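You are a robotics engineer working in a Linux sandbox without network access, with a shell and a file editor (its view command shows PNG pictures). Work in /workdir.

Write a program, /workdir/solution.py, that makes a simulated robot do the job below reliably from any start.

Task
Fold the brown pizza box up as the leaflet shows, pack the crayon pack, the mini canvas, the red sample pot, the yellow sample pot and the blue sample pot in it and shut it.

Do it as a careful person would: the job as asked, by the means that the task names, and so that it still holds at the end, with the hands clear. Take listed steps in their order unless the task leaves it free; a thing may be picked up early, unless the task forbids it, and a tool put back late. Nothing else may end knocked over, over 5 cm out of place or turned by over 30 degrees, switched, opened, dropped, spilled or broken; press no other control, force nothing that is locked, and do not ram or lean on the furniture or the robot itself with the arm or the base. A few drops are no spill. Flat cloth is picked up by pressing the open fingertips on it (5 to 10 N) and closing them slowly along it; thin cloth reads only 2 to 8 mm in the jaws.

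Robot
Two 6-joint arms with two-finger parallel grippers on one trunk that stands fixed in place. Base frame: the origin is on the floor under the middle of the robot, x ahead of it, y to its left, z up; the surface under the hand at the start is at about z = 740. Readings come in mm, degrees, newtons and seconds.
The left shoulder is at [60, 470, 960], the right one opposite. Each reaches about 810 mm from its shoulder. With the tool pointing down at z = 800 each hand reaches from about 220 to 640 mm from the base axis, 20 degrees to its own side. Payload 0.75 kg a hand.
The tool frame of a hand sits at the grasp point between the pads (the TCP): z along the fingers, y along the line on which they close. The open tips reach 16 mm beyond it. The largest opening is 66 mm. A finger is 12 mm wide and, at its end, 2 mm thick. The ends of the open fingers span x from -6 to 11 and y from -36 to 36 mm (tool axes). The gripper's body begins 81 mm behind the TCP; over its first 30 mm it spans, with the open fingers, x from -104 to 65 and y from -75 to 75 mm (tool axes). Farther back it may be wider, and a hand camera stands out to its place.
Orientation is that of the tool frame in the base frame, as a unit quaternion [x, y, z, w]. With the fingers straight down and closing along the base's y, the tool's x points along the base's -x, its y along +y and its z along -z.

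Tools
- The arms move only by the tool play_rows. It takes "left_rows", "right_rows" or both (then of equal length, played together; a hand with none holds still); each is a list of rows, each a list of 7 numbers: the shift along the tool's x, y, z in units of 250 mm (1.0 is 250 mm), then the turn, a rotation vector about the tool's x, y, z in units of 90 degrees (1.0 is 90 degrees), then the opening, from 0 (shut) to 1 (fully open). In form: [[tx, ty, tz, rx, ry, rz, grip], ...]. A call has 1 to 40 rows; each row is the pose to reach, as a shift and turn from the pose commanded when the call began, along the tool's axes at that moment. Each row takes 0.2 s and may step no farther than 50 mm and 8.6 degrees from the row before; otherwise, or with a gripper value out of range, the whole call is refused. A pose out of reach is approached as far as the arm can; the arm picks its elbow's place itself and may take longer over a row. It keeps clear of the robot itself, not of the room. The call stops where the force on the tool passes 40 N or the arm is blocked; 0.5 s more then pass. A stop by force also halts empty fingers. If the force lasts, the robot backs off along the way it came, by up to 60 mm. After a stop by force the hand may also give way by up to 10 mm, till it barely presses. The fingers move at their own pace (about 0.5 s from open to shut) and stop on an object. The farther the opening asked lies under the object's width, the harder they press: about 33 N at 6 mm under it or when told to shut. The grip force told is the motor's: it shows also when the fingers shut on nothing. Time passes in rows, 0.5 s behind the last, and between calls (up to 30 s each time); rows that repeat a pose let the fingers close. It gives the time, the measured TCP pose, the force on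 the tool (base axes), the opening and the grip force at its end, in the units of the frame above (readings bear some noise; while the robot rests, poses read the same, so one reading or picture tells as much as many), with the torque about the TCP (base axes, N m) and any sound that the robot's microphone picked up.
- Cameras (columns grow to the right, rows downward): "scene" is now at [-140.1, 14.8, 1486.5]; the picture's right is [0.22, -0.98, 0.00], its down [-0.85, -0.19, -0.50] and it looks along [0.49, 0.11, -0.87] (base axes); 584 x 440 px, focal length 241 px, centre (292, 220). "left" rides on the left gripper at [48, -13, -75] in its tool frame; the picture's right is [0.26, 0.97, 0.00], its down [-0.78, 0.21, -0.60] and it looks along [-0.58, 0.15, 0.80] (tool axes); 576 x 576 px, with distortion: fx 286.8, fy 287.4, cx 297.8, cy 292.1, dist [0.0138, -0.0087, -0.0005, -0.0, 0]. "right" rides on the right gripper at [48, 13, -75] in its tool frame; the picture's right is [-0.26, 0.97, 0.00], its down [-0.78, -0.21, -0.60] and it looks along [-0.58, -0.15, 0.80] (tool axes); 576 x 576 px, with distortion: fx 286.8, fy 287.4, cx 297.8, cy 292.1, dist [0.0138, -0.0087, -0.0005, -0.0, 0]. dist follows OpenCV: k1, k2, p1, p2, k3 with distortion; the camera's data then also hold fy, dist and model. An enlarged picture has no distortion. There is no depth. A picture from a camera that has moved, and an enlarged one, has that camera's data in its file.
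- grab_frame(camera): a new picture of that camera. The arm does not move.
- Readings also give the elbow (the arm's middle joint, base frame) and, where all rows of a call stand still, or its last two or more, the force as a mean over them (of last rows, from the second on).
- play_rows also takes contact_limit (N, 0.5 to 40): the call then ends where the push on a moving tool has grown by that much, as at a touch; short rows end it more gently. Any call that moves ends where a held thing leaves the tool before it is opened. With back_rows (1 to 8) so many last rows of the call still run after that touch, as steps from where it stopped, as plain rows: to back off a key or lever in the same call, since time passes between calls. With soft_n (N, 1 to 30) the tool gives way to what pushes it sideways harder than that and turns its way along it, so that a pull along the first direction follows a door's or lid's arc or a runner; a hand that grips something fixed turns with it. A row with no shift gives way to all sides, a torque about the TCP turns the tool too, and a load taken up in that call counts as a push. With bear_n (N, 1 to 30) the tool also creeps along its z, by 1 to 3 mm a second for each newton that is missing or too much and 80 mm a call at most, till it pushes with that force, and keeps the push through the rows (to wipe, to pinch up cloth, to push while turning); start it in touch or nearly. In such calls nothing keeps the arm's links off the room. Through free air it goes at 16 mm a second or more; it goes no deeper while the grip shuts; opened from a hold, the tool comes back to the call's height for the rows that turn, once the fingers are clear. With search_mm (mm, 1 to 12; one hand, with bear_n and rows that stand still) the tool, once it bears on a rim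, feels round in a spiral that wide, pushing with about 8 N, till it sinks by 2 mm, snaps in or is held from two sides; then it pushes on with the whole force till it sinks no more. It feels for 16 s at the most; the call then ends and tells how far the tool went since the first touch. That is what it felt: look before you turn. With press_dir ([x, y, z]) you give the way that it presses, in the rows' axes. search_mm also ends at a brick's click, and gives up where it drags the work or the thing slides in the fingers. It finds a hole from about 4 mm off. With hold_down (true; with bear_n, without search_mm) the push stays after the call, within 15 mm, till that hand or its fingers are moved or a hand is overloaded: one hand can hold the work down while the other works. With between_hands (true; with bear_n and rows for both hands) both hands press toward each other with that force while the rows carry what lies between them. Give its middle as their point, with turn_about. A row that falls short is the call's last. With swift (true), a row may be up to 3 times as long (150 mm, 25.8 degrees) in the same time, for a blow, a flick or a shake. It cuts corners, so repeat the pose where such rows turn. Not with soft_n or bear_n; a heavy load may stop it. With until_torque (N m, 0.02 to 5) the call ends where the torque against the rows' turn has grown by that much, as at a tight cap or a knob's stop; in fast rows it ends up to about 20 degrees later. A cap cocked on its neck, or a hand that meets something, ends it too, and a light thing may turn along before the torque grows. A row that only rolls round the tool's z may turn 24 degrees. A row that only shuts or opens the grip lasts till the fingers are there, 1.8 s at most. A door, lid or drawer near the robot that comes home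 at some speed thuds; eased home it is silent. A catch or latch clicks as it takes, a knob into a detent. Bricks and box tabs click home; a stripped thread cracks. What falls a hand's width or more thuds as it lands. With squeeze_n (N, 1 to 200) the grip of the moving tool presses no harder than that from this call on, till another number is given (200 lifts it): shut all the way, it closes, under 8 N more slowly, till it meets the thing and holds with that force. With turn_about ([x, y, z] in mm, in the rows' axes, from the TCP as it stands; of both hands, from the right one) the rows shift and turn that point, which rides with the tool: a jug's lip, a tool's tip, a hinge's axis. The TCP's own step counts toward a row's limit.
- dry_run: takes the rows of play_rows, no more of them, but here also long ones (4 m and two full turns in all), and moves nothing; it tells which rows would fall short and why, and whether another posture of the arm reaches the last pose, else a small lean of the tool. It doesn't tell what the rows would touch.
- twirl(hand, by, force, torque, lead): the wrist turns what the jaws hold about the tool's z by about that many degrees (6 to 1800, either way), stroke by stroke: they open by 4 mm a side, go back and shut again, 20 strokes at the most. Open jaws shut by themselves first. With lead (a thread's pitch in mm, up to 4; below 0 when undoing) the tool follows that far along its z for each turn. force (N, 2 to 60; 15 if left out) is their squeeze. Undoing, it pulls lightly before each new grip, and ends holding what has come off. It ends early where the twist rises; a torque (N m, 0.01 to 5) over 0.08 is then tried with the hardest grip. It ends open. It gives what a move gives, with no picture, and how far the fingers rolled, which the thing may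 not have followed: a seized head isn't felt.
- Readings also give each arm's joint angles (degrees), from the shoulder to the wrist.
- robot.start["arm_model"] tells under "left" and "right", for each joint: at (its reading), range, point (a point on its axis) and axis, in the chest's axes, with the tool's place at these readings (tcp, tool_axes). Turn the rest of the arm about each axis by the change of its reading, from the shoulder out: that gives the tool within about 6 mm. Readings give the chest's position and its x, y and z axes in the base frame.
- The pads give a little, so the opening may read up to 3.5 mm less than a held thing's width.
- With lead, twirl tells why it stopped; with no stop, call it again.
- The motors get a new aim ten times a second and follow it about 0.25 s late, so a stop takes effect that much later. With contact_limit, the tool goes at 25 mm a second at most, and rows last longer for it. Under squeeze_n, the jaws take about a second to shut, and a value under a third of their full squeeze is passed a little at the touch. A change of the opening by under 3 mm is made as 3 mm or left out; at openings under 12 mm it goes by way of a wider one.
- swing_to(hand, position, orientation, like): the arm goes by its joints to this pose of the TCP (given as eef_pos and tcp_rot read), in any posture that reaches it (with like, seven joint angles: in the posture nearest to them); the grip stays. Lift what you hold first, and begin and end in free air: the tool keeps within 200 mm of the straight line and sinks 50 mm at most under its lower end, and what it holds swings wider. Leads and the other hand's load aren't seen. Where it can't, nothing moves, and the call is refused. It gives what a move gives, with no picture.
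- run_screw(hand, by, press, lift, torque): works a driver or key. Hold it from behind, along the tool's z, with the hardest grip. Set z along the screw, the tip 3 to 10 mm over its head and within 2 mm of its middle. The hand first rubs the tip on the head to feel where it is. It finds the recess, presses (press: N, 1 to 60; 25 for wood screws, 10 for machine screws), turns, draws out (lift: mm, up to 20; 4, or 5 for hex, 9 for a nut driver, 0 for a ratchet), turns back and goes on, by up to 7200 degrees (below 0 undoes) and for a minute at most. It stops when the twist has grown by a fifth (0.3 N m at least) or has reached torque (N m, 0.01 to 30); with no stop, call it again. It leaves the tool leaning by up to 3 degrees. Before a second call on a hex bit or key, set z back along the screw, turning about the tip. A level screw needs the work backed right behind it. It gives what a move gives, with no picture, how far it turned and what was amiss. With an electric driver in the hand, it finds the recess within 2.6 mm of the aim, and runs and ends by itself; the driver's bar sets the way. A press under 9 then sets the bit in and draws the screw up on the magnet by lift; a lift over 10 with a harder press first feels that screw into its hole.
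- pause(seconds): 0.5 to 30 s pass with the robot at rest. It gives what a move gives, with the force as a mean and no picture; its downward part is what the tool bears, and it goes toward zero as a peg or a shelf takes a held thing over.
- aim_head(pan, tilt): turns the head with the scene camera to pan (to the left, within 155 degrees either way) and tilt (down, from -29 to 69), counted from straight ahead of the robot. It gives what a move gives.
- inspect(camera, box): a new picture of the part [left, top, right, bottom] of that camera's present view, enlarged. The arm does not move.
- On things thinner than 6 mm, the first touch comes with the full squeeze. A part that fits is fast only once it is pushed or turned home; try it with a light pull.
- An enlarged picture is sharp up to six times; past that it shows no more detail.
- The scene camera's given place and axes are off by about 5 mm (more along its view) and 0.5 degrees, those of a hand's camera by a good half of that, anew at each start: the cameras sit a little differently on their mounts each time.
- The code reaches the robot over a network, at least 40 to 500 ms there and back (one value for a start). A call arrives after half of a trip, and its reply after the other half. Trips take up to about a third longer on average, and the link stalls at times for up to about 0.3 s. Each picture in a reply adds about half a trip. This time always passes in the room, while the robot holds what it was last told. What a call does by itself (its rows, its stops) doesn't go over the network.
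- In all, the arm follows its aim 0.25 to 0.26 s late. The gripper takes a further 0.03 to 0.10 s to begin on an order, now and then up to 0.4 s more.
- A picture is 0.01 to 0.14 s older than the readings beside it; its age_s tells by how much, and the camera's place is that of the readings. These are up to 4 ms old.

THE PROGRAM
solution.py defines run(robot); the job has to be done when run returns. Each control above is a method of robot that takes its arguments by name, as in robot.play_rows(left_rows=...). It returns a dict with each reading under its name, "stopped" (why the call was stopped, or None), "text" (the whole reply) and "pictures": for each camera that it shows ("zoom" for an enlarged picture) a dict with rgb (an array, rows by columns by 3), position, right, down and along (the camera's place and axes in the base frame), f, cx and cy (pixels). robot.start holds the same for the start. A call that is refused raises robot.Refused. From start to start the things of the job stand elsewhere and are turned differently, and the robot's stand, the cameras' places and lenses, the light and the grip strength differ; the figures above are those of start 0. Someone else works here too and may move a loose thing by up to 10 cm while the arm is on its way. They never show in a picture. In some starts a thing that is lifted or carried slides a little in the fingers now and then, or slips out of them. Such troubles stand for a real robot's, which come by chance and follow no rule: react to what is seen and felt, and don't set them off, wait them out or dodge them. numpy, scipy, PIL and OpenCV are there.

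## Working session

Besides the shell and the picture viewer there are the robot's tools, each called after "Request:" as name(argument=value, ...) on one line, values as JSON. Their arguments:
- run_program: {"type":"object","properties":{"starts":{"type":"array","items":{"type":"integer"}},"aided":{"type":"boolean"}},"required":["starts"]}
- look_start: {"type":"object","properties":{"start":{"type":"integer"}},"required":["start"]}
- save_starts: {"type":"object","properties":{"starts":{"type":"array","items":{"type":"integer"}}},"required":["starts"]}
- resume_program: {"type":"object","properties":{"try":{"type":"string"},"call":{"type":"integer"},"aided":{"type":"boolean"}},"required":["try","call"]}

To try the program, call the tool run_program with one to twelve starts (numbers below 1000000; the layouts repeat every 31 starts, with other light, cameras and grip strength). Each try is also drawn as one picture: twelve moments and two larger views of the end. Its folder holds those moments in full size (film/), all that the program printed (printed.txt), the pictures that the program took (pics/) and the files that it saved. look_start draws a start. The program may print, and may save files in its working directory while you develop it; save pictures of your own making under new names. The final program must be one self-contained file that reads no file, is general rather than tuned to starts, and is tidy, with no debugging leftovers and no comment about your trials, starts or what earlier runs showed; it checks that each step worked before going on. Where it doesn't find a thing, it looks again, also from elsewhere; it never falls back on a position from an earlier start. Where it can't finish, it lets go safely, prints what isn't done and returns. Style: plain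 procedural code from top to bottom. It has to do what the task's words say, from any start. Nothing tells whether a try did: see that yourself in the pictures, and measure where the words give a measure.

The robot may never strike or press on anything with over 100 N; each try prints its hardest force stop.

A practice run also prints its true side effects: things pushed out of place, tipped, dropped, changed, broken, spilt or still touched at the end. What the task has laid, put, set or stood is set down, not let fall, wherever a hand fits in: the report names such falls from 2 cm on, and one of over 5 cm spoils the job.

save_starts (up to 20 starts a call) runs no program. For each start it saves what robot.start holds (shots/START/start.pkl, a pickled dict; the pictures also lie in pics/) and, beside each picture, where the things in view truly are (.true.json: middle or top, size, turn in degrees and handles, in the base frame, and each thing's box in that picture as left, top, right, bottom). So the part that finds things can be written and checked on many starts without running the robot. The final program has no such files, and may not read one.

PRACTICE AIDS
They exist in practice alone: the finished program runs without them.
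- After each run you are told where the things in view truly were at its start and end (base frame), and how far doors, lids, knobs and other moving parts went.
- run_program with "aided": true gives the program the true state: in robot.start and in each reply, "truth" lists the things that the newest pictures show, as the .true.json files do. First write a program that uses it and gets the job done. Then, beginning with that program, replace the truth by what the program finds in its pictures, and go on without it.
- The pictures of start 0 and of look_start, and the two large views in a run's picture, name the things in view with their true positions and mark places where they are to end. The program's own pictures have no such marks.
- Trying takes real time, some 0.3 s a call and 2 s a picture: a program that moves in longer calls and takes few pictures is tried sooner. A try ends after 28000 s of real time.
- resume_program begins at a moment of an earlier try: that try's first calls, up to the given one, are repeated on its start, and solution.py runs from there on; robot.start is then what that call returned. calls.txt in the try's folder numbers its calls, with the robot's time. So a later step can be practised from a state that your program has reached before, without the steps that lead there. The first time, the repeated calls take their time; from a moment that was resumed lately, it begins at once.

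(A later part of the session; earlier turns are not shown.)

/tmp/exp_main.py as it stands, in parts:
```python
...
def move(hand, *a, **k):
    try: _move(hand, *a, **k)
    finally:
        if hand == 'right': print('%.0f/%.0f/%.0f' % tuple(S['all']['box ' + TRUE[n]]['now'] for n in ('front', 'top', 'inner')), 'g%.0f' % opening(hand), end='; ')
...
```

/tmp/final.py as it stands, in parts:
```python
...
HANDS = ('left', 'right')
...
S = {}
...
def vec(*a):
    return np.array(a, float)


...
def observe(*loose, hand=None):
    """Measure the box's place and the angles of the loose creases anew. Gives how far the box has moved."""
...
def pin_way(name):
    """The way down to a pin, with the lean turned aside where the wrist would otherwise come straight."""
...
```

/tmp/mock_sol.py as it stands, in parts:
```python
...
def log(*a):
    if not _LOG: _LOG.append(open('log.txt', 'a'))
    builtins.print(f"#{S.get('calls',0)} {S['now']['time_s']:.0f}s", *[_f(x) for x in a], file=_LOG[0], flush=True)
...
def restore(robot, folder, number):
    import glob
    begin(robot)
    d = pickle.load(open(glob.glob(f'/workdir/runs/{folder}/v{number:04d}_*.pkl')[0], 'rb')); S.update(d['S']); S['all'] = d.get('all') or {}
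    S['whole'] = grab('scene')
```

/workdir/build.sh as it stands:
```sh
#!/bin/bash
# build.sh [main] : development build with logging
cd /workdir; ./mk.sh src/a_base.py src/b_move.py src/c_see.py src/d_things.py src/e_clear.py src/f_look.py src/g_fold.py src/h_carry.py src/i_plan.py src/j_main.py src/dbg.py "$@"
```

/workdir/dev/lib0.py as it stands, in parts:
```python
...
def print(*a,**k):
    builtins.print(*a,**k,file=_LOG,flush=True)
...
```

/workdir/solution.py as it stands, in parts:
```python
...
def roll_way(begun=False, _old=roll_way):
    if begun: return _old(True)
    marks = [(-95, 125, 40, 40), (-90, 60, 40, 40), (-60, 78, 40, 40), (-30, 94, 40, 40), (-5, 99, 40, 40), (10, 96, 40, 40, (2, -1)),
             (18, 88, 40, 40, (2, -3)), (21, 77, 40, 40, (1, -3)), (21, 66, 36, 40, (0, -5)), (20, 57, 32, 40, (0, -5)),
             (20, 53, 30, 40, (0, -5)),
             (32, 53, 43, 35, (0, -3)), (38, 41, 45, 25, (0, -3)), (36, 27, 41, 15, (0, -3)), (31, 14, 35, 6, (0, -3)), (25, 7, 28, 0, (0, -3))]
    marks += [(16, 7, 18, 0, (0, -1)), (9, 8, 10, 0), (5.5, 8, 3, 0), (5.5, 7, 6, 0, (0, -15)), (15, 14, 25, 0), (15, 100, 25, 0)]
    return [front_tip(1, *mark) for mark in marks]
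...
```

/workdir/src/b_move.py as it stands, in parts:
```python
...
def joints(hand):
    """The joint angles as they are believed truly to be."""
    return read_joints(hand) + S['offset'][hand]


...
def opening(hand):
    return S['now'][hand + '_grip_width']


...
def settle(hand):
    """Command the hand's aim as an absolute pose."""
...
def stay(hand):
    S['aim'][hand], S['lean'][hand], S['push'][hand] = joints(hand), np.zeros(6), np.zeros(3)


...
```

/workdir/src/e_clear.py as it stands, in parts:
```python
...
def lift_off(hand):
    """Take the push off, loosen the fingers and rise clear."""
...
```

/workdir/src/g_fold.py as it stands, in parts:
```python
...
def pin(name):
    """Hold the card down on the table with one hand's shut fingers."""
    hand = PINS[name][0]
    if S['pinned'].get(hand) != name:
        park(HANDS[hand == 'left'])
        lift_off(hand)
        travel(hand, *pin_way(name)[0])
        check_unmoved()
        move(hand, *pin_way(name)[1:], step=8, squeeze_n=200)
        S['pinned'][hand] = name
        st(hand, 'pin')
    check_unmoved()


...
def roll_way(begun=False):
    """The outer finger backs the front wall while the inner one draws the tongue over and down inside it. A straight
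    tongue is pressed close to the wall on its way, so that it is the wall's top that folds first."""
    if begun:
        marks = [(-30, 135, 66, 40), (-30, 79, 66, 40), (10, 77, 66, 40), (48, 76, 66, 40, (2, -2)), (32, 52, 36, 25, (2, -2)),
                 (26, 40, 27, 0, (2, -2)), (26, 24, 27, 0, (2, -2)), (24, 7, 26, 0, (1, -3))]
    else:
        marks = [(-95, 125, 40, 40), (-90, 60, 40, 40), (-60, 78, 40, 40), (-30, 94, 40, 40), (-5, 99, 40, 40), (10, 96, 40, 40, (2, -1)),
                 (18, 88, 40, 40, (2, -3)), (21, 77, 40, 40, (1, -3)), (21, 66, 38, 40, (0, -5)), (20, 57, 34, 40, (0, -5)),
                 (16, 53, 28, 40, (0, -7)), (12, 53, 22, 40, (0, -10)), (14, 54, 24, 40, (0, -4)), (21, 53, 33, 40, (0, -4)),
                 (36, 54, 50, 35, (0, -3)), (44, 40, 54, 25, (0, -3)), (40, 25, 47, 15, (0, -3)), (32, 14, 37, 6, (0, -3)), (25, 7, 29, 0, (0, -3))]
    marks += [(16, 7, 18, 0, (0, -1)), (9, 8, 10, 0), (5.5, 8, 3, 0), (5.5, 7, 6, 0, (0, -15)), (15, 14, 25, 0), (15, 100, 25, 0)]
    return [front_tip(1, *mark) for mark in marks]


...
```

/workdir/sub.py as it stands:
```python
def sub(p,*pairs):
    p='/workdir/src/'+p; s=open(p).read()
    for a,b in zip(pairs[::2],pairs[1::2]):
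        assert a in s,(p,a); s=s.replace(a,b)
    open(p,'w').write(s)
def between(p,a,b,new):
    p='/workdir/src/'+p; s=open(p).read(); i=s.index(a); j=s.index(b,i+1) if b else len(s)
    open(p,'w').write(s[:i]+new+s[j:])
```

```bash
cd /workdir && cat src/b_move.py
```

```text
# ---------------------------------------------------------------- motion

def call(name, **args):
    reply = getattr(S['robot'], name)(**args)
    if 'left_eef_pos' in reply:
        S['now'] = reply
    S['heard'] += str(reply.get('heard') or '')
    hook(name, reply)
    return reply


def read_pose(hand):
    now = S['now']
    return np.array(now[hand + '_eef_pos'], float), Rotation.from_quat(now[hand + '_tcp_rot']).as_matrix()


def read_joints(hand):
    told = np.delete(np.array(S['now'][hand + '_joint angles'], float), 2)
    finer = inverse(hand, *read_pose(hand), told[4] < 0)
    return finer if finer is not None and abs(finer - told).max() < 0.5 else told


def joints(hand):
    """The joint angles as they are believed truly to be."""
    return read_joints(hand) + S['offset'][hand]


def pose(hand):
    return forward(hand, joints(hand))


def aim(hand):
    return forward(hand, S['aim'][hand])


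def opening(hand):
    return S['now'][hand + '_grip_width']


def begin(robot):
    S.update(robot=robot, now=robot.start, step=STEPS[0], heard='', things={}, leaflet=None, load=None, pinned={}, firm={}, stowed=set(),
             pushes=collections.Counter(), shy=0., random=np.random.default_rng(0),
             offset={h: np.zeros(6) for h in HANDS}, mount={c: np.zeros(6) for c in HANDS + ('scene',)})
    S.update(aim={h: joints(h) for h in HANDS}, lean={h: np.zeros(6) for h in HANDS},
             push={h: np.zeros(3) for h in HANDS}, command={h: read_pose(h) for h in HANDS},
             grip={h: min(66., opening(h)) for h in HANDS})


def command_for(hand, q, lean, push):
    """The pose to command so that the joints stand at q while the fingertips exert the push."""
    middle, half = friction_band(hand, q)
    points, axes, p, R = chain(hand, q)
    torque = (np.cross(p + 16 * R[:, 2] - points, push) * axes).sum(1) / 1000
    return forward(hand, q - S['offset'][hand] + middle + half * lean + torque / STIFFNESS)


def trace(hand, way, step=15.):
    """Joint angles, openings and pushes along straight lines through (place, axes, opening, push) points."""
    q, grip, push = S['aim'][hand], S['grip'][hand], S['push'][hand]
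    p0, R0 = forward(hand, q)
    track = []
    for point in way:
        p, R, g, f = [old if new is None else new
                      for old, new in zip((p0, R0, grip, np.zeros(3)), tuple(point) + (None,) * 3)]
        swing = turn_of(R0.T @ R)
        n = max(1, int(np.ceil(max(norm(p - p0) / step, norm(swing) / min(5.5, step / 2.5), norm(f - push) / 6) - 1e-6)))
        for t in np.arange(1, n + 1) / n:
            new = inverse(hand, p0 + t * (p - p0), R0 @ turn(t * swing), q[4] < 0)
            if joint_room(new) < 0 or abs(new - q).max() > 40:
                raise Hitch('the %s arm cannot follow its way' % hand)
            q = new
            track.append((q, grip + t * (g - grip), push + t * (f - push)))
        p0, R0, grip, push = p, R, g, f
    return track


def commands(hand, track, length, rest):
    """Poses to command along a joint track: each joint is led by its friction, and the fingers, being quicker, follow a row later."""
    q, lean, (p, R) = S['aim'][hand], S['lean'][hand], S['command'][hand]
    track = track + [track[-1]] * (length - len(track) + (2 if rest else 0))
    grips = [S['grip'][hand]] + [grip for _, grip, _ in track]
    result = []
    for i, ((new, _, push), grip) in enumerate(zip(track, grips)):
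        lean = np.clip(lean + (new - q) / 0.12, -1, 1) * (i < length + 1)
        q = new
        place, axes = command_for(hand, q, lean, push)
        swing = turn_of(R.T @ axes)
        share = 1 / max(1, norm(place - p) / 49, norm(swing) / 8.4)
        p, R = p + share * (place - p), R @ turn(share * swing)
        result.append((p, R, grip, q, lean, push))
    return result


def rows_to(hand, poses):
    p0, R0 = S['command'][hand]
    return [np.r_[R0.T @ (p - p0) / 250, turn_of(R0.T @ R) / 90, np.clip(g / 66, 0, 1)].tolist() for p, R, g, *_ in poses]


def settle(hand):
    """Command the hand's aim as an absolute pose."""
    q = S['aim'][hand]
    place, axes = command_for(hand, q, S['lean'][hand], S['push'][hand])
    try:
        call('swing_to', hand=hand, position=place.tolist(), orientation=Rotation.from_matrix(axes).as_quat().tolist(),
             like=np.insert(q - S['offset'][hand], 2, 0).tolist())
        S['command'][hand] = place, axes
    except S['robot'].Refused as refusal:
        log('  REFUSED', str(refusal)[:200])
        stay(hand)
        S['command'][hand] = read_pose(hand)


def stay(hand):
    S['aim'][hand], S['lean'][hand], S['push'][hand] = joints(hand), np.zeros(6), np.zeros(3)


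def play(tracks, rest=True, **options):
    """Play joint tracks, one for each hand named."""
    length = max(len(t) for t in tracks.values())
    todo = {h: commands(h, t, length, rest) for h, t in tracks.items()}
    while any(todo.values()):
        count = min(40, *map(len, todo.values()))
        try:
            reply = call('play_rows', **{h + '_rows': rows_to(h, todo[h][:count]) for h in todo}, **options)
        except S['robot'].Refused as refusal:
            for h in todo:
                settle(h)
            raise Hitch(str(refusal))
        why = reply['stopped'] or ('out of reach' if 'out of reach' in reply['text'] else '')
        if 'meet the robot' in reply['text']:
            S['shy'] = min(S['shy'] + 4, 20)
        row = re.search(r'row (\d+)', why)
        done = min(count, max(1, int(row.group(1)))) if row else count
        for h in todo:
            p, R, S['grip'][h], S['aim'][h], S['lean'][h], S['push'][h] = todo[h][done - 1]
            S['command'][h] = p, R
            todo[h] = todo[h][done:]
        if why:
            pins = [h for h in S['pinned'] if h not in todo and h + ' hand): the force' in why]
            for h in pins:
                S['push'][h] = 0.75 * S['push'][h]
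            harmless = pins or 'held thing' in why and S['load'] is None
            for h in HANDS:
                if h in todo and not harmless:
                    stay(h)
                settle(h)
            if not harmless:
                raise Hitch(why)


def move(hand, *way, step=15., **options):
    play({hand: trace(hand, way, step)}, **options)
```

```bash
cd /workdir && cat src/j_main.py src/dbg.py
```

```text
# ---------------------------------------------------------------- the job

def pack_one():
    """Pack the next thing that can be packed, or else bring one to hand. What has fallen into the box is set down
    anew, if the fingers can get at it. Gives whether all were in."""
    def places(name):
        return lambda hand: places_in_box(name)
    observe()
    refresh_things()
    for name in THINGS:
        if is_packed(name) and name not in S['stowed']:
            if not carry(name, places(name), CARD, 66):
                S['stowed'].add(name)
            return False
    names = loose_things()
    if not (any(way(name, places(name), CARD, 66) for way in (carry, bring) for name in names)
            or dislodge(names, room_left_by([('lid', box_place())]))):
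        left_out = [name for name in THINGS if not is_packed(name)]
        if left_out:
            raise Hitch('the %s cannot be %s' % (left_out[0], 'taken' if left_out[0] in names else 'found'))
        return True
    return False


def let_go():
    """Lift the hands clear, the one that holds the box down last."""
    S['load'] = None
    for hand in sorted(HANDS, key=lambda hand: hand in S['pinned']):
        try:
            lift_off(hand)
        except Hitch:
            pass


def creases_of(step):
    return dict(roll=('front', 'inner', 'top'), back=('back', 'lid'), lid=('back', 'lid'), pack=()).get(step, (step,))


def insist(step, what, action, *args, tries=12):
    """Do a step till its action reports that it is done. Now and then a next try has the box lie elsewhere."""
    S['step'], failed, trouble = step, 0, None
    for _ in range(tries):
        try:
            if trouble:
                observe(*creases_of(step))
            make_room(step, box_place() if failed % 4 == 3 and step != 'lid' else None)
            log('STEP', step)
            if action(*args):
                return
            failed, trouble = (failed + 1) * (step != 'pack'), None
        except Hitch as hitch:
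            log('HITCH', step, hitch)
            failed, trouble = failed + 1, hitch
            let_go()
    raise GiveUp('%s (%s)' % (what, trouble) if trouble else what)


def get_ready():
    for hand in HANDS:
        S['aim'][hand] = inverse(hand, *PARK[hand])
        settle(hand)
    for _ in range(3):
        try:
            return calibrate()
        except Hitch as hitch:
            log('HITCH', hitch)
            for hand in HANDS:
                park(hand)
    raise GiveUp('the cameras do not agree on where the box lies')


def run(robot):
    begin(robot)
    hook('', robot.start)
    try:
        get_ready()
        for name in ('far side', 'near side'):
            insist(name, 'the %s does not stand' % name, fold, name)
        for name in EARS:
            insist(name, 'the %s is not folded in' % name, fold_ear, name)
        insist('front', 'the front wall does not stand', raise_front)
        insist('roll', 'the front wall is not locked', roll_front)
        for name in ('far wing', 'near wing', 'flap'):
            insist(name, 'the lid\'s %s does not stand' % name, fold, name)
        insist('back', 'the back wall does not come up', raise_back)
        insist('pack', 'not all things are packed', pack_one, tries=30)
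        insist('lid', 'the lid does not stay shut', shut_lid)
        for hand in HANDS:
            park(hand)
        observe('lid')  # dev
        log('DONE')
        print('The box is folded, packed and shut.')
    except (GiveUp, Hitch, robot.Refused, np.linalg.LinAlgError) as trouble:
        log('GAVE UP', trouble)
        let_go()
        print('Stopped: %s. Steps not done: %s.' % (trouble, ', '.join(STEPS[STEPS.index(S['step']):])))


import pickle, builtins, time, inspect
np.set_printoptions(precision=1, suppress=True, linewidth=250)
_LOG = []
def _f(x):
    if isinstance(x, dict): return '{' + ' '.join(f'{k}={_f(v)}' for k, v in x.items()) + '}'
    if isinstance(x, (tuple, list)): return '(' + ' '.join(str(_f(v)) for v in x) + ')'
    if isinstance(x, float): return round(float(x), 2 if abs(x) < 2 else 1)
    if isinstance(x, np.ndarray): return '[' + ' '.join(f'{v:.1f}' for v in x.ravel()) + ']'
    return x
def log(*a):
    if not _LOG: _LOG.append(open('log.txt', 'a'))
    builtins.print(f"#{S.get('calls',0)} {S['now']['time_s']:.0f}s", *[_f(x) for x in a], file=_LOG[0], flush=True)
TRUE = {'front': 'front wall', 'top': 'wall top', 'inner': 'inner wall', 'back': 'back wall', 'lid': 'lid', 'flap': 'lid flap'}
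for _e, _t in (('near', 'left'), ('far', 'right')):
    TRUE.update({_e + ' side': _t + ' side', _e + ' front ear': _t + ' front ear', _e + ' back ear': _t + ' back ear', _e + ' wing': _t + ' lid wing'})
def hook(name, r):
    S['calls'] = S.get('calls', 0) + 1
    if r.get('truth'):
        S['truth'] = {t['name'].replace('brown pizza box', 'box'): t for t in r['truth']}
        S.setdefault('all', {}).update(S['truth'])
    if r.get('truth') and name:
        T = S['all']; last = S.setdefault('last', {}); now = {n: T['box ' + t]['now'] for n, t in TRUE.items() if 'box ' + t in T}
        if 'box' in T: now.update(x=T['box']['centre'][0], y=T['box']['centre'][1], yaw=T['box']['yaw'], tilt=T['box'].get('tilt', 0), z=T['box']['centre'][2])
        ch = {k: v for k, v in now.items() if abs(v - last.get(k, v)) > (2 if k in TRUE else 0.9)}
        last.update({k: v for k, v in now.items() if k in ch or k not in last})
        fr = [f for f in inspect.stack(0)[2:8] if f.function not in ('play', 'move', 'call', 'settle', 'grab', 'enlarge')]
        if ch or name == 'play_rows':
            builtins.print(f"#{S['calls']} {name[:4]} {fr[0].function if fr else ''}", _f(ch), file=open('trace.txt', 'a'))
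    if r.get('stopped'): log('  STOP', r['stopped'][:110])
    for l in r.get('text', '').split('\n'):
        if any(w in l for w in ('sound', 'heard', 'out of reach', 'click', 'thud', 'kept', 'short')): log('  >>', l[:200])
    for c, pic in (r.get('pictures') or {}).items():
        if name:
            pic = dict(pic, rgb=cv2.imencode('.jpg', np.asarray(pic['rgb'], np.uint8), [1, 96])[1])
            pickle.dump(dict(pic=pic, r={k: v for k, v in S['now'].items() if k not in ('pictures', 'truth')}, truth=S.get('truth'), all=S.get('all'),
                             S={k: v for k, v in S.items() if k not in ('robot', 'now', 'whole', 'truth', 'all')}), open(f"v{S['calls']:04d}_{c}.pkl", 'wb'))
def st(h, tag=''):
    p, R = pose(h); a, A = aim(h); r = S['now']
    log(' ', tag, h[0], 'err', p - a, 'tipz', p[2] + 16 * R[2, 2] - TABLE, 'F', np.array(r[h + '_ft_force']), 'g', r[h + '_grip_width'])
def note(before, box, loose, share, stray):
    T = S.get('all', {}); b = T.get('box'); true = lambda n: T.get('box ' + TRUE[n], {}).get('now')
    log('  see', vec(box['x'], box['y'], box['yaw']), 'share', share, 'stray' * bool(stray), b and vec(box['x'] - b['centre'][0], box['y'] - b['centre'][1], box['yaw'] - b['yaw']),
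        {n: (float(box.get(n, 0)), true(n)) for n in TRUE if n in loose or true(n) is not None and abs(true(n) - box.get(n, 0)) > 5})

_play = play
def play(tracks, *a, **k):
    try: _play(tracks, *a, **k)
    finally:
        Q = rz(S.get('box', {}).get('yaw', 0))
        builtins.print('      ', *[f"{h[0]} tip {_f(in_box(pose(h)[0] + 16 * pose(h)[1][:, 2])) if 'box' in S else ''} err {_f((pose(h)[0] + 16 * pose(h)[1][:, 2] - aim(h)[0] - 16 * aim(h)[1][:, 2]) @ Q)} F {_f(np.array(S['now'][h + '_ft_force']) @ Q)} g {opening(h)}" for h in tracks], *[f"pin {norm(S['now'][h + '_ft_force']):.0f}" for h in S['pinned'] if h not in tracks], file=open('trace.txt', 'a'))
def restore(robot, folder, number):
    import glob
    begin(robot)
    d = pickle.load(open(glob.glob(f'/workdir/runs/{folder}/v{number:04d}_*.pkl')[0], 'rb')); S.update(d['S']); S['all'] = d.get('all') or {}
    S['whole'] = grab('scene')
```

```bash
cd /workdir && python3 - <<'EOF'
import glob,re,numpy as np,collections
d=collections.defaultdict(list)
for f in sorted(glob.glob('runs/09[5-9]_*/log.txt')+glob.glob('runs/102_*/log.txt')):
    step=None
    for l in open(f):
        m=re.search(r'STEP (.*)',l)
        if m: step=m.group(1)
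        m=re.search(r'pin (\w) err \[(.*?)\] tipz (\S+) F \[(.*?)\]',l)
        if m: d[step,m.group(1)].append((np.linalg.norm([float(x) for x in m.group(4).split()]),float(m.group(3))))
        if 'STOP' in l: print(f.split('/')[1],step,l.strip()[:120])
for k,v in d.items():
    v=np.array(v); print(k,len(v),np.percentile(v[:,0],[0,10,50,90,100]).round(0),np.percentile(v[:,1],[0,50,100]).round(1))
EOF
for s in 100_start200 100_start201 100_start202 101_start217 101_start219; do echo $s; grep -n -i "force" runs/$s/calls.txt | head -12 | cut -c1-200; done
```

```text
095_start105 None #355 787s   STOP stopped in row 3 (right hand): the force on the tool passed its limit at 50 N (the readings are from af
096_start105 roll #392 876s   STOP stopped in row 4 (left hand): the force on the tool passed its limit at 40 N (the readings are from aft
099_start105 roll #299 669s   STOP stopped in row 3 (right hand): the held thing left the tool; the commanded pose is now the measured one
099_start118 roll #321 834s   STOP stopped in row 3 (right hand): the held thing left the tool; the commanded pose is now the measured one
099_start118 roll #324 838s   STOP stopped in row 2 (right hand): the held thing left the tool; the commanded pose is now the measured one
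099_start125 roll #248 585s   STOP stopped in row 3 (right hand): the held thing left the tool; the commanded pose is now the measured one
099_start127 roll #293 660s   STOP stopped in row 2 (right hand): the held thing left the tool; the commanded pose is now the measured one
099_start127 roll #304 676s   STOP stopped in row 3 (right hand): the held thing left the tool; the commanded pose is now the measured one
099_start127 roll #308 680s   STOP stopped in row 1 (right hand): the held thing left the tool; the commanded pose is now the measured one
099_start130 near side #150 387s   STOP stopped in row 17 (right hand): the force on the tool passed its limit at 47 N (the readings are from a
099_start130 roll #336 857s   STOP stopped in row 3 (right hand): the held thing left the tool; the commanded pose is now the measured one
099_start130 roll #339 861s   STOP stopped in row 3 (right hand): the held thing left the tool; the commanded pose is now the measured one
099_start134 far back ear #149 384s   STOP stopped in row 17 (right hand): the force on the tool passed its limit at 42 N (the readings are from a
099_start134 roll #328 833s   STOP stopped in row 3 (right hand): the held thing left the tool; the commanded pose is now the measured one
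099_start135 roll #336 804s   STOP stopped in row 3 (right hand): the held thing left the tool; the commanded pose is now the measured one
099_start135 roll #347 824s   STOP stopped in row 3 (right hand): the held thing left the tool; the commanded pose is now the measured one
099_start136 roll #302 671s   STOP stopped in row 3 (right hand): the held thing left the tool; the commanded pose is now the measured one
099_start141 roll #265 614s   STOP stopped in row 3 (right hand): the held thing left the tool; the commanded pose is now the measured one
099_start141 pack #409 942s   STOP stopped in row 5 (right hand): the held thing left the tool; the commanded pose is now the measured one
099_start142 roll #285 754s   STOP stopped in row 3 (right hand): the held thing left the tool; the commanded pose is now the measured one
099_start142 roll #295 775s   STOP stopped in row 3 (right hand): the held thing left the tool; the commanded pose is now the measured one
099_start142 roll #298 779s   STOP stopped in row 3 (right hand): the held thing left the tool; the commanded pose is now the measured one
102_start202 far side #97 216s   STOP stopped in row 17 (right hand): the force on the tool passed its limit at 45 N (the readings are from af
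102_start202 far side #106 233s   STOP stopped in row 17 (right hand): the force on the tool passed its limit at 46 N (the readings are from a
102_start202 far back ear #199 446s   STOP stopped in row 17 (right hand): the force on the tool passed its limit at 42 N (the readings are from a
102_start202 far back ear #208 463s   STOP stopped in row 17 (right hand): the force on the tool passed its limit at 46 N (the readings are from a
102_start217 roll #308 781s   STOP stopped in row 3 (right hand): the held thing left the tool; the commanded pose is now the measured one
('far side', 'r') 14 [22. 27. 29. 31. 32.] [0.6 1.9 2.5]
('near side', 'r') 15 [26. 27. 29. 33. 34.] [0.8 1.6 3.5]
('far back ear', 'r') 14 [28. 28. 31. 33. 34.] [1.1 1.7 3.6]
('far front ear', 'l') 14 [17. 18. 22. 23. 25.] [0.1 1.3 3.8]
('front', 'l') 28 [17. 21. 23. 26. 28.] [-0.6  1.2  4.3]
('far wing', 'r') 14 [22. 26. 27. 29. 30.] [0.7 1.7 2.3]
('near wing', 'r') 14 [24. 24. 26. 28. 28.] [0.8 1.8 2.5]
('near back ear', 'r') 1 [28. 28. 28. 28. 28.] [1.7 1.7 1.7]
100_start200
100_start201
100_start202
101_start217
101_start219
```

```bash
cd /workdir && sed -n 90,116p runs/102_start202/calls.txt | cut -c1-160; grep -n -E "^#(9[0-9]|10[0-9]|11[0-9]) " runs/102_start202/log.txt | cut -c1-220; ls runs/102_start202 | grep -E "v00(9)" ; grep -A1 -E "^#(97|106|115) " runs/102_start202/trace.txt | cut -c1-200
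```

```text
90 195.9 s inspect
91 201.3 s play_rows
92 205.0 s play_rows
93 207.6 s play_rows
94 211.3 s play_rows
95 211.4 s inspect
96 215.8 s play_rows
97 216.7 s swing_to
98 217.5 s swing_to
99 220.2 s play_rows
100 220.3 s inspect
101 221.0 s inspect
102 226.3 s play_rows
103 228.4 s play_rows
104 228.5 s inspect
105 232.7 s play_rows
106 233.5 s swing_to
107 234.3 s swing_to
108 237.0 s play_rows
109 237.1 s inspect
110 237.8 s inspect
111 243.6 s play_rows
112 245.7 s play_rows
113 245.8 s inspect
114 250.0 s play_rows
115 250.1 s inspect
116 255.1 s play_rows
47:#90 195s   see [304.7 -24.2 -0.5] share 1.0  [0.7 -0.2 -0.5] {}
48:#90 195s dragged {right=(0 -60) left=(0 120)} [284.6 22.5 -3.0] [305.0 -25.0 0.0] [304.7 -24.2 -0.5]
49:#91 195s spot scene crayon pack 0.95 [419.8 -339.9] 90.0
50:#91 195s spot scene mini canvas 0.9 [269.9 -311.4] 115.0
51:#91 195s spot scene red sample pot 0.0 [654.9 -239.7] 0.0
52:#91 195s spot scene red sample pot 0.34 [767.8 -178.3] 0.0
53:#91 195s spot scene yellow sample pot 0.37 [489.6 -322.3] 0.0
54:#91 195s spot scene yellow sample pot 0.36 [489.5 -322.3] 0.0
55:#91 195s spot scene blue sample pot 0.0 [554.3 -281.7] 0.0
56:#91 195s spot scene blue sample pot 0.28 [475.4 -307.2] 0.0
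57:#91 195s plan far side [304.7 -24.2 -0.5] (near side [395.0 -50.0 8.0] 1) (far back ear [355.0 -50.0 4.0] 26) (near wing [365.0 -50.0 -4.0] 13) least 1
58:#91 195s STEP far side
59:#96 211s   see [304.7 -24.2 -0.6] share 1.0  [0.7 -0.2 -0.6] {}
60:#97 216s   STOP stopped in row 17 (right hand): the force on the tool passed its limit at 45 N (the readings are from after th
61:#99 218s HITCH far side stopped in row 17 (right hand): the force on the tool passed its limit at 45 N (the readings are from after the stop); the commanded pose is now the measured one
62:#101 220s   see [304.3 -24.2 -0.7] share 1.0  [-0.7 -0.2 -0.7] {far side=(1.91 0.2)}
63:#102 220s spot scene crayon pack 0.25 [407.1 -330.5] 101.1
64:#102 220s spot scene crayon pack 0.49 [315.6 -220.4] 263.2
65:#102 220s spot scene mini canvas 0.9 [269.9 -311.4] 115.0
66:#102 220s spot scene red sample pot 0.91 [654.9 -239.7] 0.0
67:#102 220s spot scene yellow sample pot 0.0 [512.6 -329.7] 0.0
68:#102 220s spot scene yellow sample pot 0.25 [387.1 -381.1] 0.0
69:#102 220s spot scene blue sample pot 0.0 [554.3 -281.7] 0.0
70:#102 220s spot scene blue sample pot 0.34 [653.2 -410.3] 0.0
71:#102 220s plan far side [304.3 -24.2 -0.7] (near side [395.0 -50.0 8.0] 1) (far back ear [355.0 -50.0 4.0] 26) (near wing [365.0 -50.0 -4.0] 13) least 1
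72:#102 220s STEP far side
73:#105 228s   see [305.2 -24.2 -0.6] share 1.0  [0.2 -0.2 -0.6] {}
74:#106 233s   STOP stopped in row 17 (right hand): the force on the tool passed its limit at 46 N (the readings are from after th
75:#108 234s HITCH far side stopped in row 17 (right hand): the force on the tool passed its limit at 46 N (the readings are from after the stop); the commanded pose is now the measured one
76:#110 237s   see [305.3 -21.2 -0.7] share 1.0  [-0.7 -0.2 -0.7] {far side=(1.89 0.2)}
77:#111 237s spot scene crayon pack 0.23 [404.5 -329.9] 101.1
78:#111 237s spot scene crayon pack 0.49 [284.5 -216.8] 267.9
79:#111 237s spot scene mini canvas 0.9 [269.9 -311.4] 115.0
80:#111 237s spot scene red sample pot 0.91 [654.9 -239.7] 0.0
81:#111 237s spot scene yellow sample pot 0.0 [512.6 -329.7] 0.0
82:#111 237s spot scene yellow sample pot 0.25 [384.9 -381.1] 0.0
83:#111 237s spot scene blue sample pot 0.06 [580.0 -255.4] 0.0
84:#111 237s spot scene blue sample pot 0.34 [653.2 -409.7] 0.0
85:#111 237s plan far side [305.3 -21.2 -0.7] (near side [395.0 -50.0 8.0] 1) (far back ear [355.0 -50.0 4.0] 26) (near wing [365.0 -50.0 -4.0] 13) least 1
86:#111 237s STEP far side
87:#114 246s   see [306.4 -21.3 -0.5] share 1.0  [0.4 -0.3 -0.5] {}
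88:#115 250s   pin r err [3.2 0.3 3.4] tipz 2.5 F [0.1 -6.5 28.4] g 0.0
89:#116 250s   see [307.8 -18.0 -0.5] share 1.0  [0.8 -1.0 -0.5] {}
v0090_zoom.pkl
v0091_zoom.pkl
v0096_zoom.pkl
#97 play pin {x=305.0}
       r tip [-40.8 -20.6 5.8] err [-0.4 -0.4 -0.3] F [0.5 1.0 -0.5] g 0.0
--
#106 play pin {x=306.0 y=-21.0}
       r tip [-40.2 -24.7 3.5] err [0.1 0.4 0.3] F [0.1 1.3 -0.2] g 0.0
--
#115 play pin {x=307.0 y=-17.0}
       r tip [-38.7 -24.9 2.5] err [3.3 0.4 3.5] F [0.2 -6.5 28.4] g 0.0
```

```bash
cd /workdir && cat > /tmp/pin_main.py <<'EOF'

def run(robot):
    restore(robot, '102_start202', 96)
    S.update(pinned={}, now=robot.start, things={})
    for h in HANDS:
        stay(h); S['grip'][h] = opening(h); settle(h)
    name = 'near half of the base'
    def F(): return vec(*S['now']['right_ft_force']).round(0)
    for kind in ('as is', 'rows', 'slow', 'as is', 'wait', 'slow', 'wait'):
        try:
            way = pin_way(name)
            move('right', way[0])
            print(kind, joints('right').round(0), end=' ')
            if kind == 'as is': move('right', *way[1:], step=8, squeeze_n=200)
            if kind == 'rows':
                move('right', *way[1:3], step=8); print(F(), end=' ')
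                for s in (.2, .4, .6, .8, 1):
                    move('right', way[3][:3] + (s * way[3][3],)); print(F(), end=' ')
            if kind == 'slow':
                move('right', *way[1:3], *[way[3][:3] + (s * way[3][3],) for s in np.linspace(0, 1, 10)], step=8)
            if kind == 'wait':
                move('right', *way[1:3], step=8)
                move('right', way[3])
            print(F(), vec(*S['all']['box']['centre']))
        except Hitch as e:
            print('HITCH', str(e)[:90])
        lift_off('right')
        observe()
EOF
./build.sh /tmp/pin_main.py
```

```text
(no output)
```

Request:
resume_program(try="102_start202", call=95, aided=true)

```text
start 202: the program ran to its end; ended at 289 s after 44 calls; force stops 3, the hardest at 45 N; side effects: none; picture: runs/118_start202/film.png
truly, at the start (base frame, mm): brown pizza box middle [284.0, 23.0, 741.0], turned -3.0 degrees; crayon pack middle [385.0, -260.0, 748.0], turned 129.0 degrees; brown pizza box inside top [284.0, 24.0, 742.0], turned -3.0 degrees; mini canvas middle [271.0, -312.0, 748.0], turned 114.0 degrees; red sample pot middle [657.0, -239.0, 749.0], turned 88.0 degrees; yellow sample pot middle [476.0, -219.0, 749.0], turned -150.0 degrees; blue sample pot middle [556.0, -282.0, 749.0], turned 95.0 degrees; brown pizza box front wall middle [278.0, -98.0, 741.0], turned to -0.0 degrees (shut 90.0, open 0.0); brown pizza box wall top middle [277.0, -126.0, 741.0], turned to -0.0 degrees (shut 90.0, open 0.0); brown pizza box right side middle [401.0, 17.0, 741.0], turned to 0.0 degrees (shut 90.0, open 0.0); brown pizza box left side middle [167.0, 28.0, 741.0], turned to 0.0 degrees (shut 90.0, open 0.0); brown pizza box right front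 ear middle [395.0, -104.0, 741.0], turned to -0.0 degrees (shut 90.0, open 0.0); brown pizza box inner wall middle [275.0, -154.0, 741.0], turned to -0.0 degrees (shut 90.0, open 0.0); brown pizza box back wall middle [290.0, 143.0, 741.0], turned to -0.0 degrees (shut 90.0, open 0.0); brown pizza box right back ear middle [406.0, 137.0, 741.0], turned to 0.0 degrees (shut 90.0, open 0.0); brown pizza box left back ear middle [173.0, 148.0, 741.0], turned to 0.0 degrees (shut 90.0, open 0.0)
truly, at the end (base frame, mm): brown pizza box middle [312.0, -8.0, 741.0], turned 0.0 degrees; crayon pack middle [421.0, -340.0, 748.0], turned 90.0 degrees; brown pizza box inside top [312.0, -6.0, 742.0], turned 0.0 degrees; mini canvas middle [271.0, -312.0, 748.0], turned 114.0 degrees; red sample pot middle [657.0, -239.0, 749.0], turned 88.0 degrees; blue sample pot middle [556.0, -282.0, 749.0], turned 95.0 degrees; brown pizza box left side middle [194.0, -7.0, 741.0], turned to 0.5 degrees (shut 90.0, open 0.0); brown pizza box front wall middle [311.0, -128.0, 741.0], turned to 0.0 degrees (shut 90.0, open 0.0); brown pizza box left front ear middle [194.0, -128.0, 741.0], turned to 0.1 degrees (shut 90.0, open 0.0); brown pizza box wall top middle [311.0, -157.0, 741.0], turned to -0.0 degrees (shut 90.0, open 0.0); brown pizza box inner wall middle [310.0, -185.0, 741.0], turned to -0.0 degrees (shut 90.0, open 0.0); brown pizza box back wall middle [312.0, 113.0, 741.0], turned to 0.0 degrees (shut 90.0, open 0.0); brown pizza box right side middle [429.0, -8.0, 741.0], turned to 0.1 degrees (shut 90.0, open 0.0); brown pizza box left back ear middle [196.0, 113.0, 741.0], turned to 0.3 degrees (shut 90.0, open 0.0); brown pizza box right front ear middle [428.0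, -130.0, 741.0], turned to 0.1 degrees (shut 90.0, open 0.0); brown pizza box right back ear middle [429.0, 112.0, 741.0], turned to 0.1 degrees (shut 90.0, open 0.0)
truly, parts that move: brown pizza box front wall turns from 90 (shut) to 0 (open) degrees: -0 at the start, -0 to 0.1 on the way, 0 at the end; brown pizza box wall top turns from 90 (shut) to 0 (open) degrees: -0 at the start, -0 to -0 on the way, -0 at the end; brown pizza box right side turns from 90 (shut) to 0 (open) degrees: 0 at the start, 0 to 0.1 on the way, 0.1 at the end; brown pizza box left side turns from 90 (shut) to 0 (open) degrees: 0 at the start, 0 to 0.5 on the way, 0.5 at the end; brown pizza box right front ear turns from 90 (shut) to 0 (open) degrees: -0 at the start, -0 to 0.1 on the way, 0.1 at the end; brown pizza box inner wall turns from 90 (shut) to 0 (open) degrees: -0 at the start, -0 to -0 on the way, -0 at the end; brown pizza box back wall turns from 90 (shut) to 0 (open) degrees: -0 at the start, -0 to 0.1 on the way, 0 at the end; brown pizza box right back ear turns from 90 (shut) to 0 (open) degrees: 0 at the start, 0 to 0.1 on the way, 0.1 at the end
as is [ 59.  21. 116.  40.  19.  30.] [-1.  0. 22.] [305. -21. 741.]
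rows [ 59.  21. 116.  40.  19.  30.] [-1.  1.  5.] [ 1. -1.  4.] [ 1. -0. 10.] [ 1.  3. 15.] [ 0.  0. 19.] [ 1. -0. 27.] [ 1. -0. 27.] [306. -19. 741.]
slow [ 59.  21. 115.  38.  19.  32.] HITCH stopped in row 22 (right hand): the force on the tool passed its limit at 43 N (the readin
as is [ 59.  22. 115.  38.  19.  32.] HITCH stopped in row 17 (right hand): the force on the tool passed its limit at 45 N (the readin
wait [ 59.  22. 114.  39.  20.  31.] [ 2. -0. 28.] [309. -12. 741.]
slow [ 59.  22. 114.  38.  20.  32.] HITCH stopped in row 22 (right hand): the force on the tool passed its limit at 44 N (the readin
wait [ 59.  23. 113.  37.  20.  33.] [ 2.  2. 26.] [312.  -7. 741.]
```

```bash
cd /workdir && python3 - <<'EOF'
exec(open('/workdir/sub.py').read())
sub('g_fold.py', """        move(hand, *pin_way(name)[1:], step=8, squeeze_n=200)
""", """        move(hand, *pin_way(name)[1:3], step=8, squeeze_n=200)
        move(hand, pin_way(name)[3])
""")
sub('g_fold.py', """(21, 77, 40, 40, (1, -3)), (21, 66, 38, 40, (0, -5)), (20, 57, 34, 40, (0, -5)),
                 (16, 53, 28, 40, (0, -7)), (12, 53, 22, 40, (0, -10)), (14, 54, 24, 40, (0, -4)), (21, 53, 33, 40, (0, -4)),
                 (36, 54, 50, 35, (0, -3)), (44, 40, 54, 25, (0, -3)), (40, 25, 47, 15, (0, -3)), (32, 14, 37, 6, (0, -3)), (25, 7, 29, 0, (0, -3))]
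""", """(21, 77, 40, 40, (1, -3)), (21, 66, 36, 40, (0, -5)), (20, 57, 32, 40, (0, -5)),
                 (20, 53, 30, 40, (0, -5)), (32, 53, 43, 35, (0, -3)), (38, 41, 45, 25, (0, -3)), (36, 27, 41, 15, (0, -3)),
                 (31, 14, 35, 6, (0, -3)), (25, 7, 28, 0, (0, -3))]
""")
sub('g_fold.py', "(15, 14, 25, 0), (15, 100, 25, 0)]", "(26, 14, 52, 0), (26, 100, 52, 0)]")
EOF
sed -n 1,400p runs/111_start217/printed.txt | cut -c1-900; tail -3 runs/111_start217/calls.txt; sed -n 325,332p runs/101_start217/calls.txt; BOX="x=395., y=98., yaw=-7." AGAIN=1 N=3 ./exp.sh 0 0 "S['box'].update(front=50., top=55., inner=40.)"
```

```text
45/1/1 g66; 45/1/1 g66; 44/1/1 g40; 54/1/1 g40; 72/2/2 g40; 86/3/3 g40; 90/8/8 g40; 90/17/14 g39; 90/32/13 g40; 86/63/12 g38; 83/91/11 g34; 82/90/14 g30; 83/64/58 g23; 84/64/53 g23; 81/64/50 g33; 80/61/49 g47; 78/59/58 g53; 79/46/74 g48; 83/13/112 g42; 85/5/122 g39; 84/6/121 g40; 85/6/121 g39; 85/6/121 g39; 86/5/124 g38; 86/8/124 g36; 86/8/124 g37; HITCH stopped in row 6 (right hand): the force on the tool passed its limit at 40 N (the reading
51/22/71 g49; 
337 809.8 s swing_to
338 812.8 s play_rows
339 816.3 s play_rows
325 784.4 s play_rows
326 785.5 s swing_to
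327 786.6 s swing_to
328 788.9 s play_rows
329 792.2 s play_rows
330 792.5 s inspect
331 795.8 s inspect
332 800.8 s play_rows
```

Request:
resume_program(try="101_start217", call=329, aided=true)

```text
start 217: the program ran to its end; ended at 952 s after 59 calls; force stops 1, the hardest at 40 N; side effects: none; picture: runs/119_start217/film.png
truly, at the start (base frame, mm): brown pizza box middle [403.0, 205.0, 741.0], turned -4.0 degrees; crayon pack middle [420.0, -183.0, 748.0], turned -54.0 degrees; brown pizza box inside top [403.0, 206.0, 742.0], turned -4.0 degrees; mini canvas middle [263.0, -33.0, 748.0], turned -91.0 degrees; red sample pot middle [569.0, -54.0, 749.0], turned 1.0 degrees; yellow sample pot middle [350.0, -59.0, 749.0], turned -64.0 degrees; blue sample pot middle [321.0, -125.0, 749.0], turned -11.0 degrees; brown pizza box left front ear middle [278.0, 92.0, 741.0], turned to -0.0 degrees (shut 90.0, open 0.0); brown pizza box front wall middle [395.0, 85.0, 741.0], turned to -0.0 degrees (shut 90.0, open 0.0); brown pizza box wall top middle [393.0, 56.0, 741.0], turned to -0.0 degrees (shut 90.0, open 0.0); brown pizza box inner wall middle [391.0, 28.0, 741.0], turned to -0.0 degrees (shut 90.0, open 0.0); brown pizza box left side middle [286.0, 213.0, 741.0], turned to 0.0 degrees (shut 90.0, open 0.0); brown pizza box right front ear middle [511.0, 76.0, 741.0], turned to -0.0 degrees (shut 90.0, open 0.0); brown pizza box right side middle [520.0, 197.0, 741.0], turned to 0.0 degrees (shut 90.0, open 0.0); brown pizza box left back ear middle [295.0, 333.0, 741.0], turned to 0.0 degrees (shut 90.0, open 0.0); brown pizza box back wall middle [411.0, 325.0, 741.0], turned to -0.0 degrees (shut 90.0, open 0.0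)
truly, at the end (base frame, mm): brown pizza box middle [394.0, 96.0, 741.0], turned -8.0 degrees; crayon pack middle [537.0, -117.0, 748.0], turned 91.0 degrees; brown pizza box inside top [394.0, 97.0, 742.0], turned -8.0 degrees; mini canvas middle [283.0, -192.0, 748.0], turned -90.0 degrees; red sample pot middle [569.0, -54.0, 749.0], turned 1.0 degrees; yellow sample pot middle [513.0, -189.0, 749.0], turned -94.0 degrees; blue sample pot middle [369.0, -190.0, 749.0], turned -26.0 degrees; brown pizza box inner wall middle [379.0, -6.0, 799.0], turned to 48.7 degrees (shut 90.0, open 0.0); brown pizza box right back ear middle [471.0, 178.0, 767.0], turned to 89.8 degrees (shut 90.0, open 0.0); brown pizza box left back ear middle [345.0, 197.0, 767.0], turned to 89.3 degrees (shut 90.0, open 0.0); brown pizza box wall top middle [376.0, -29.0, 784.0], turned to 51.3 degrees (shut 90.0, open 0.0); brown pizza box back wall middle [412.0, 216.0, 741.0], turned to 0.0 degrees (shut 90.0, open 0.0); brown pizza box right side middle [485.0, 83.0, 767.0], turned to 89.0 degrees (shut 90.0, open 0.0); brown pizza box front wall middle [378.0, -13.0, 762.0], turned to 51.9 degrees (shut 90.0, open 0.0); brown pizza box left side middle [304.0, 110.0, 767.0], turned to 89.9 degrees (shut 90.0, open 0.0); brown pizza box left front ear middle [320.0, 14.0, 767.0], turned to 89.6 degrees (shut 90.0, open 0.0)
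truly, parts that move: brown pizza box left front ear turns from 90 (shut) to 0 (open) degrees: -0 at the start, -0 to 98.2 on the way, 89.6 at the end; brown pizza box front wall turns from 90 (shut) to 0 (open) degrees: -0 at the start, -0 to 90.7 on the way, 51.9 at the end; brown pizza box wall top turns from 90 (shut) to 0 (open) degrees: -0 at the start, -0 to 91.5 on the way, 51.3 at the end; brown pizza box inner wall turns from 90 (shut) to 0 (open) degrees: -0 at the start, -0 to 90.1 on the way, 48.7 at the end; brown pizza box left side turns from 90 (shut) to 0 (open) degrees: 0 at the start, 0 to 90.3 on the way, 89.9 at the end; brown pizza box right front ear turns from 90 (shut) to 0 (open) degrees: -0 at the start, -0 to 101.8 on the way, 89.5 at the end; brown pizza box right side turns from 90 (shut) to 0 (open) degrees: 0 at the start, 0 to 89.5 on the way, 89 at the end; brown pizza box left back ear turns from 90 (shut) to 0 (open) degrees: 0 at the start, 0 to 89.5 on the way, 89.3 at the end
51/30/53 g65; 51/30/53 g65; 50/30/53 g0; 88/30/53 g0; 83/34/52 g0; 85/40/52 g0; 91/54/52 g0; 88/71/52 g0; 88/90/46 g0; 88/90/46 g0; HITCH the right arm cannot follow its way
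52/47/48 g0; 51/47/48 g0; 85/47/48 g0; 84/48/48 g0; 87/48/48 g0; 91/55/48 g0; 91/69/36 g0; 90/91/42 g0; 90/91/42 g0; HITCH the right arm cannot follow its way
52/50/47 g0; 52/50/47 g0; 90/50/47 g0; 83/51/47 g0; 85/52/47 g0; 90/54/47 g0; 90/70/47 g0; 88/92/47 g0; 88/92/47 g0; HITCH the right arm cannot follow its way
52/51/49 g0;
```

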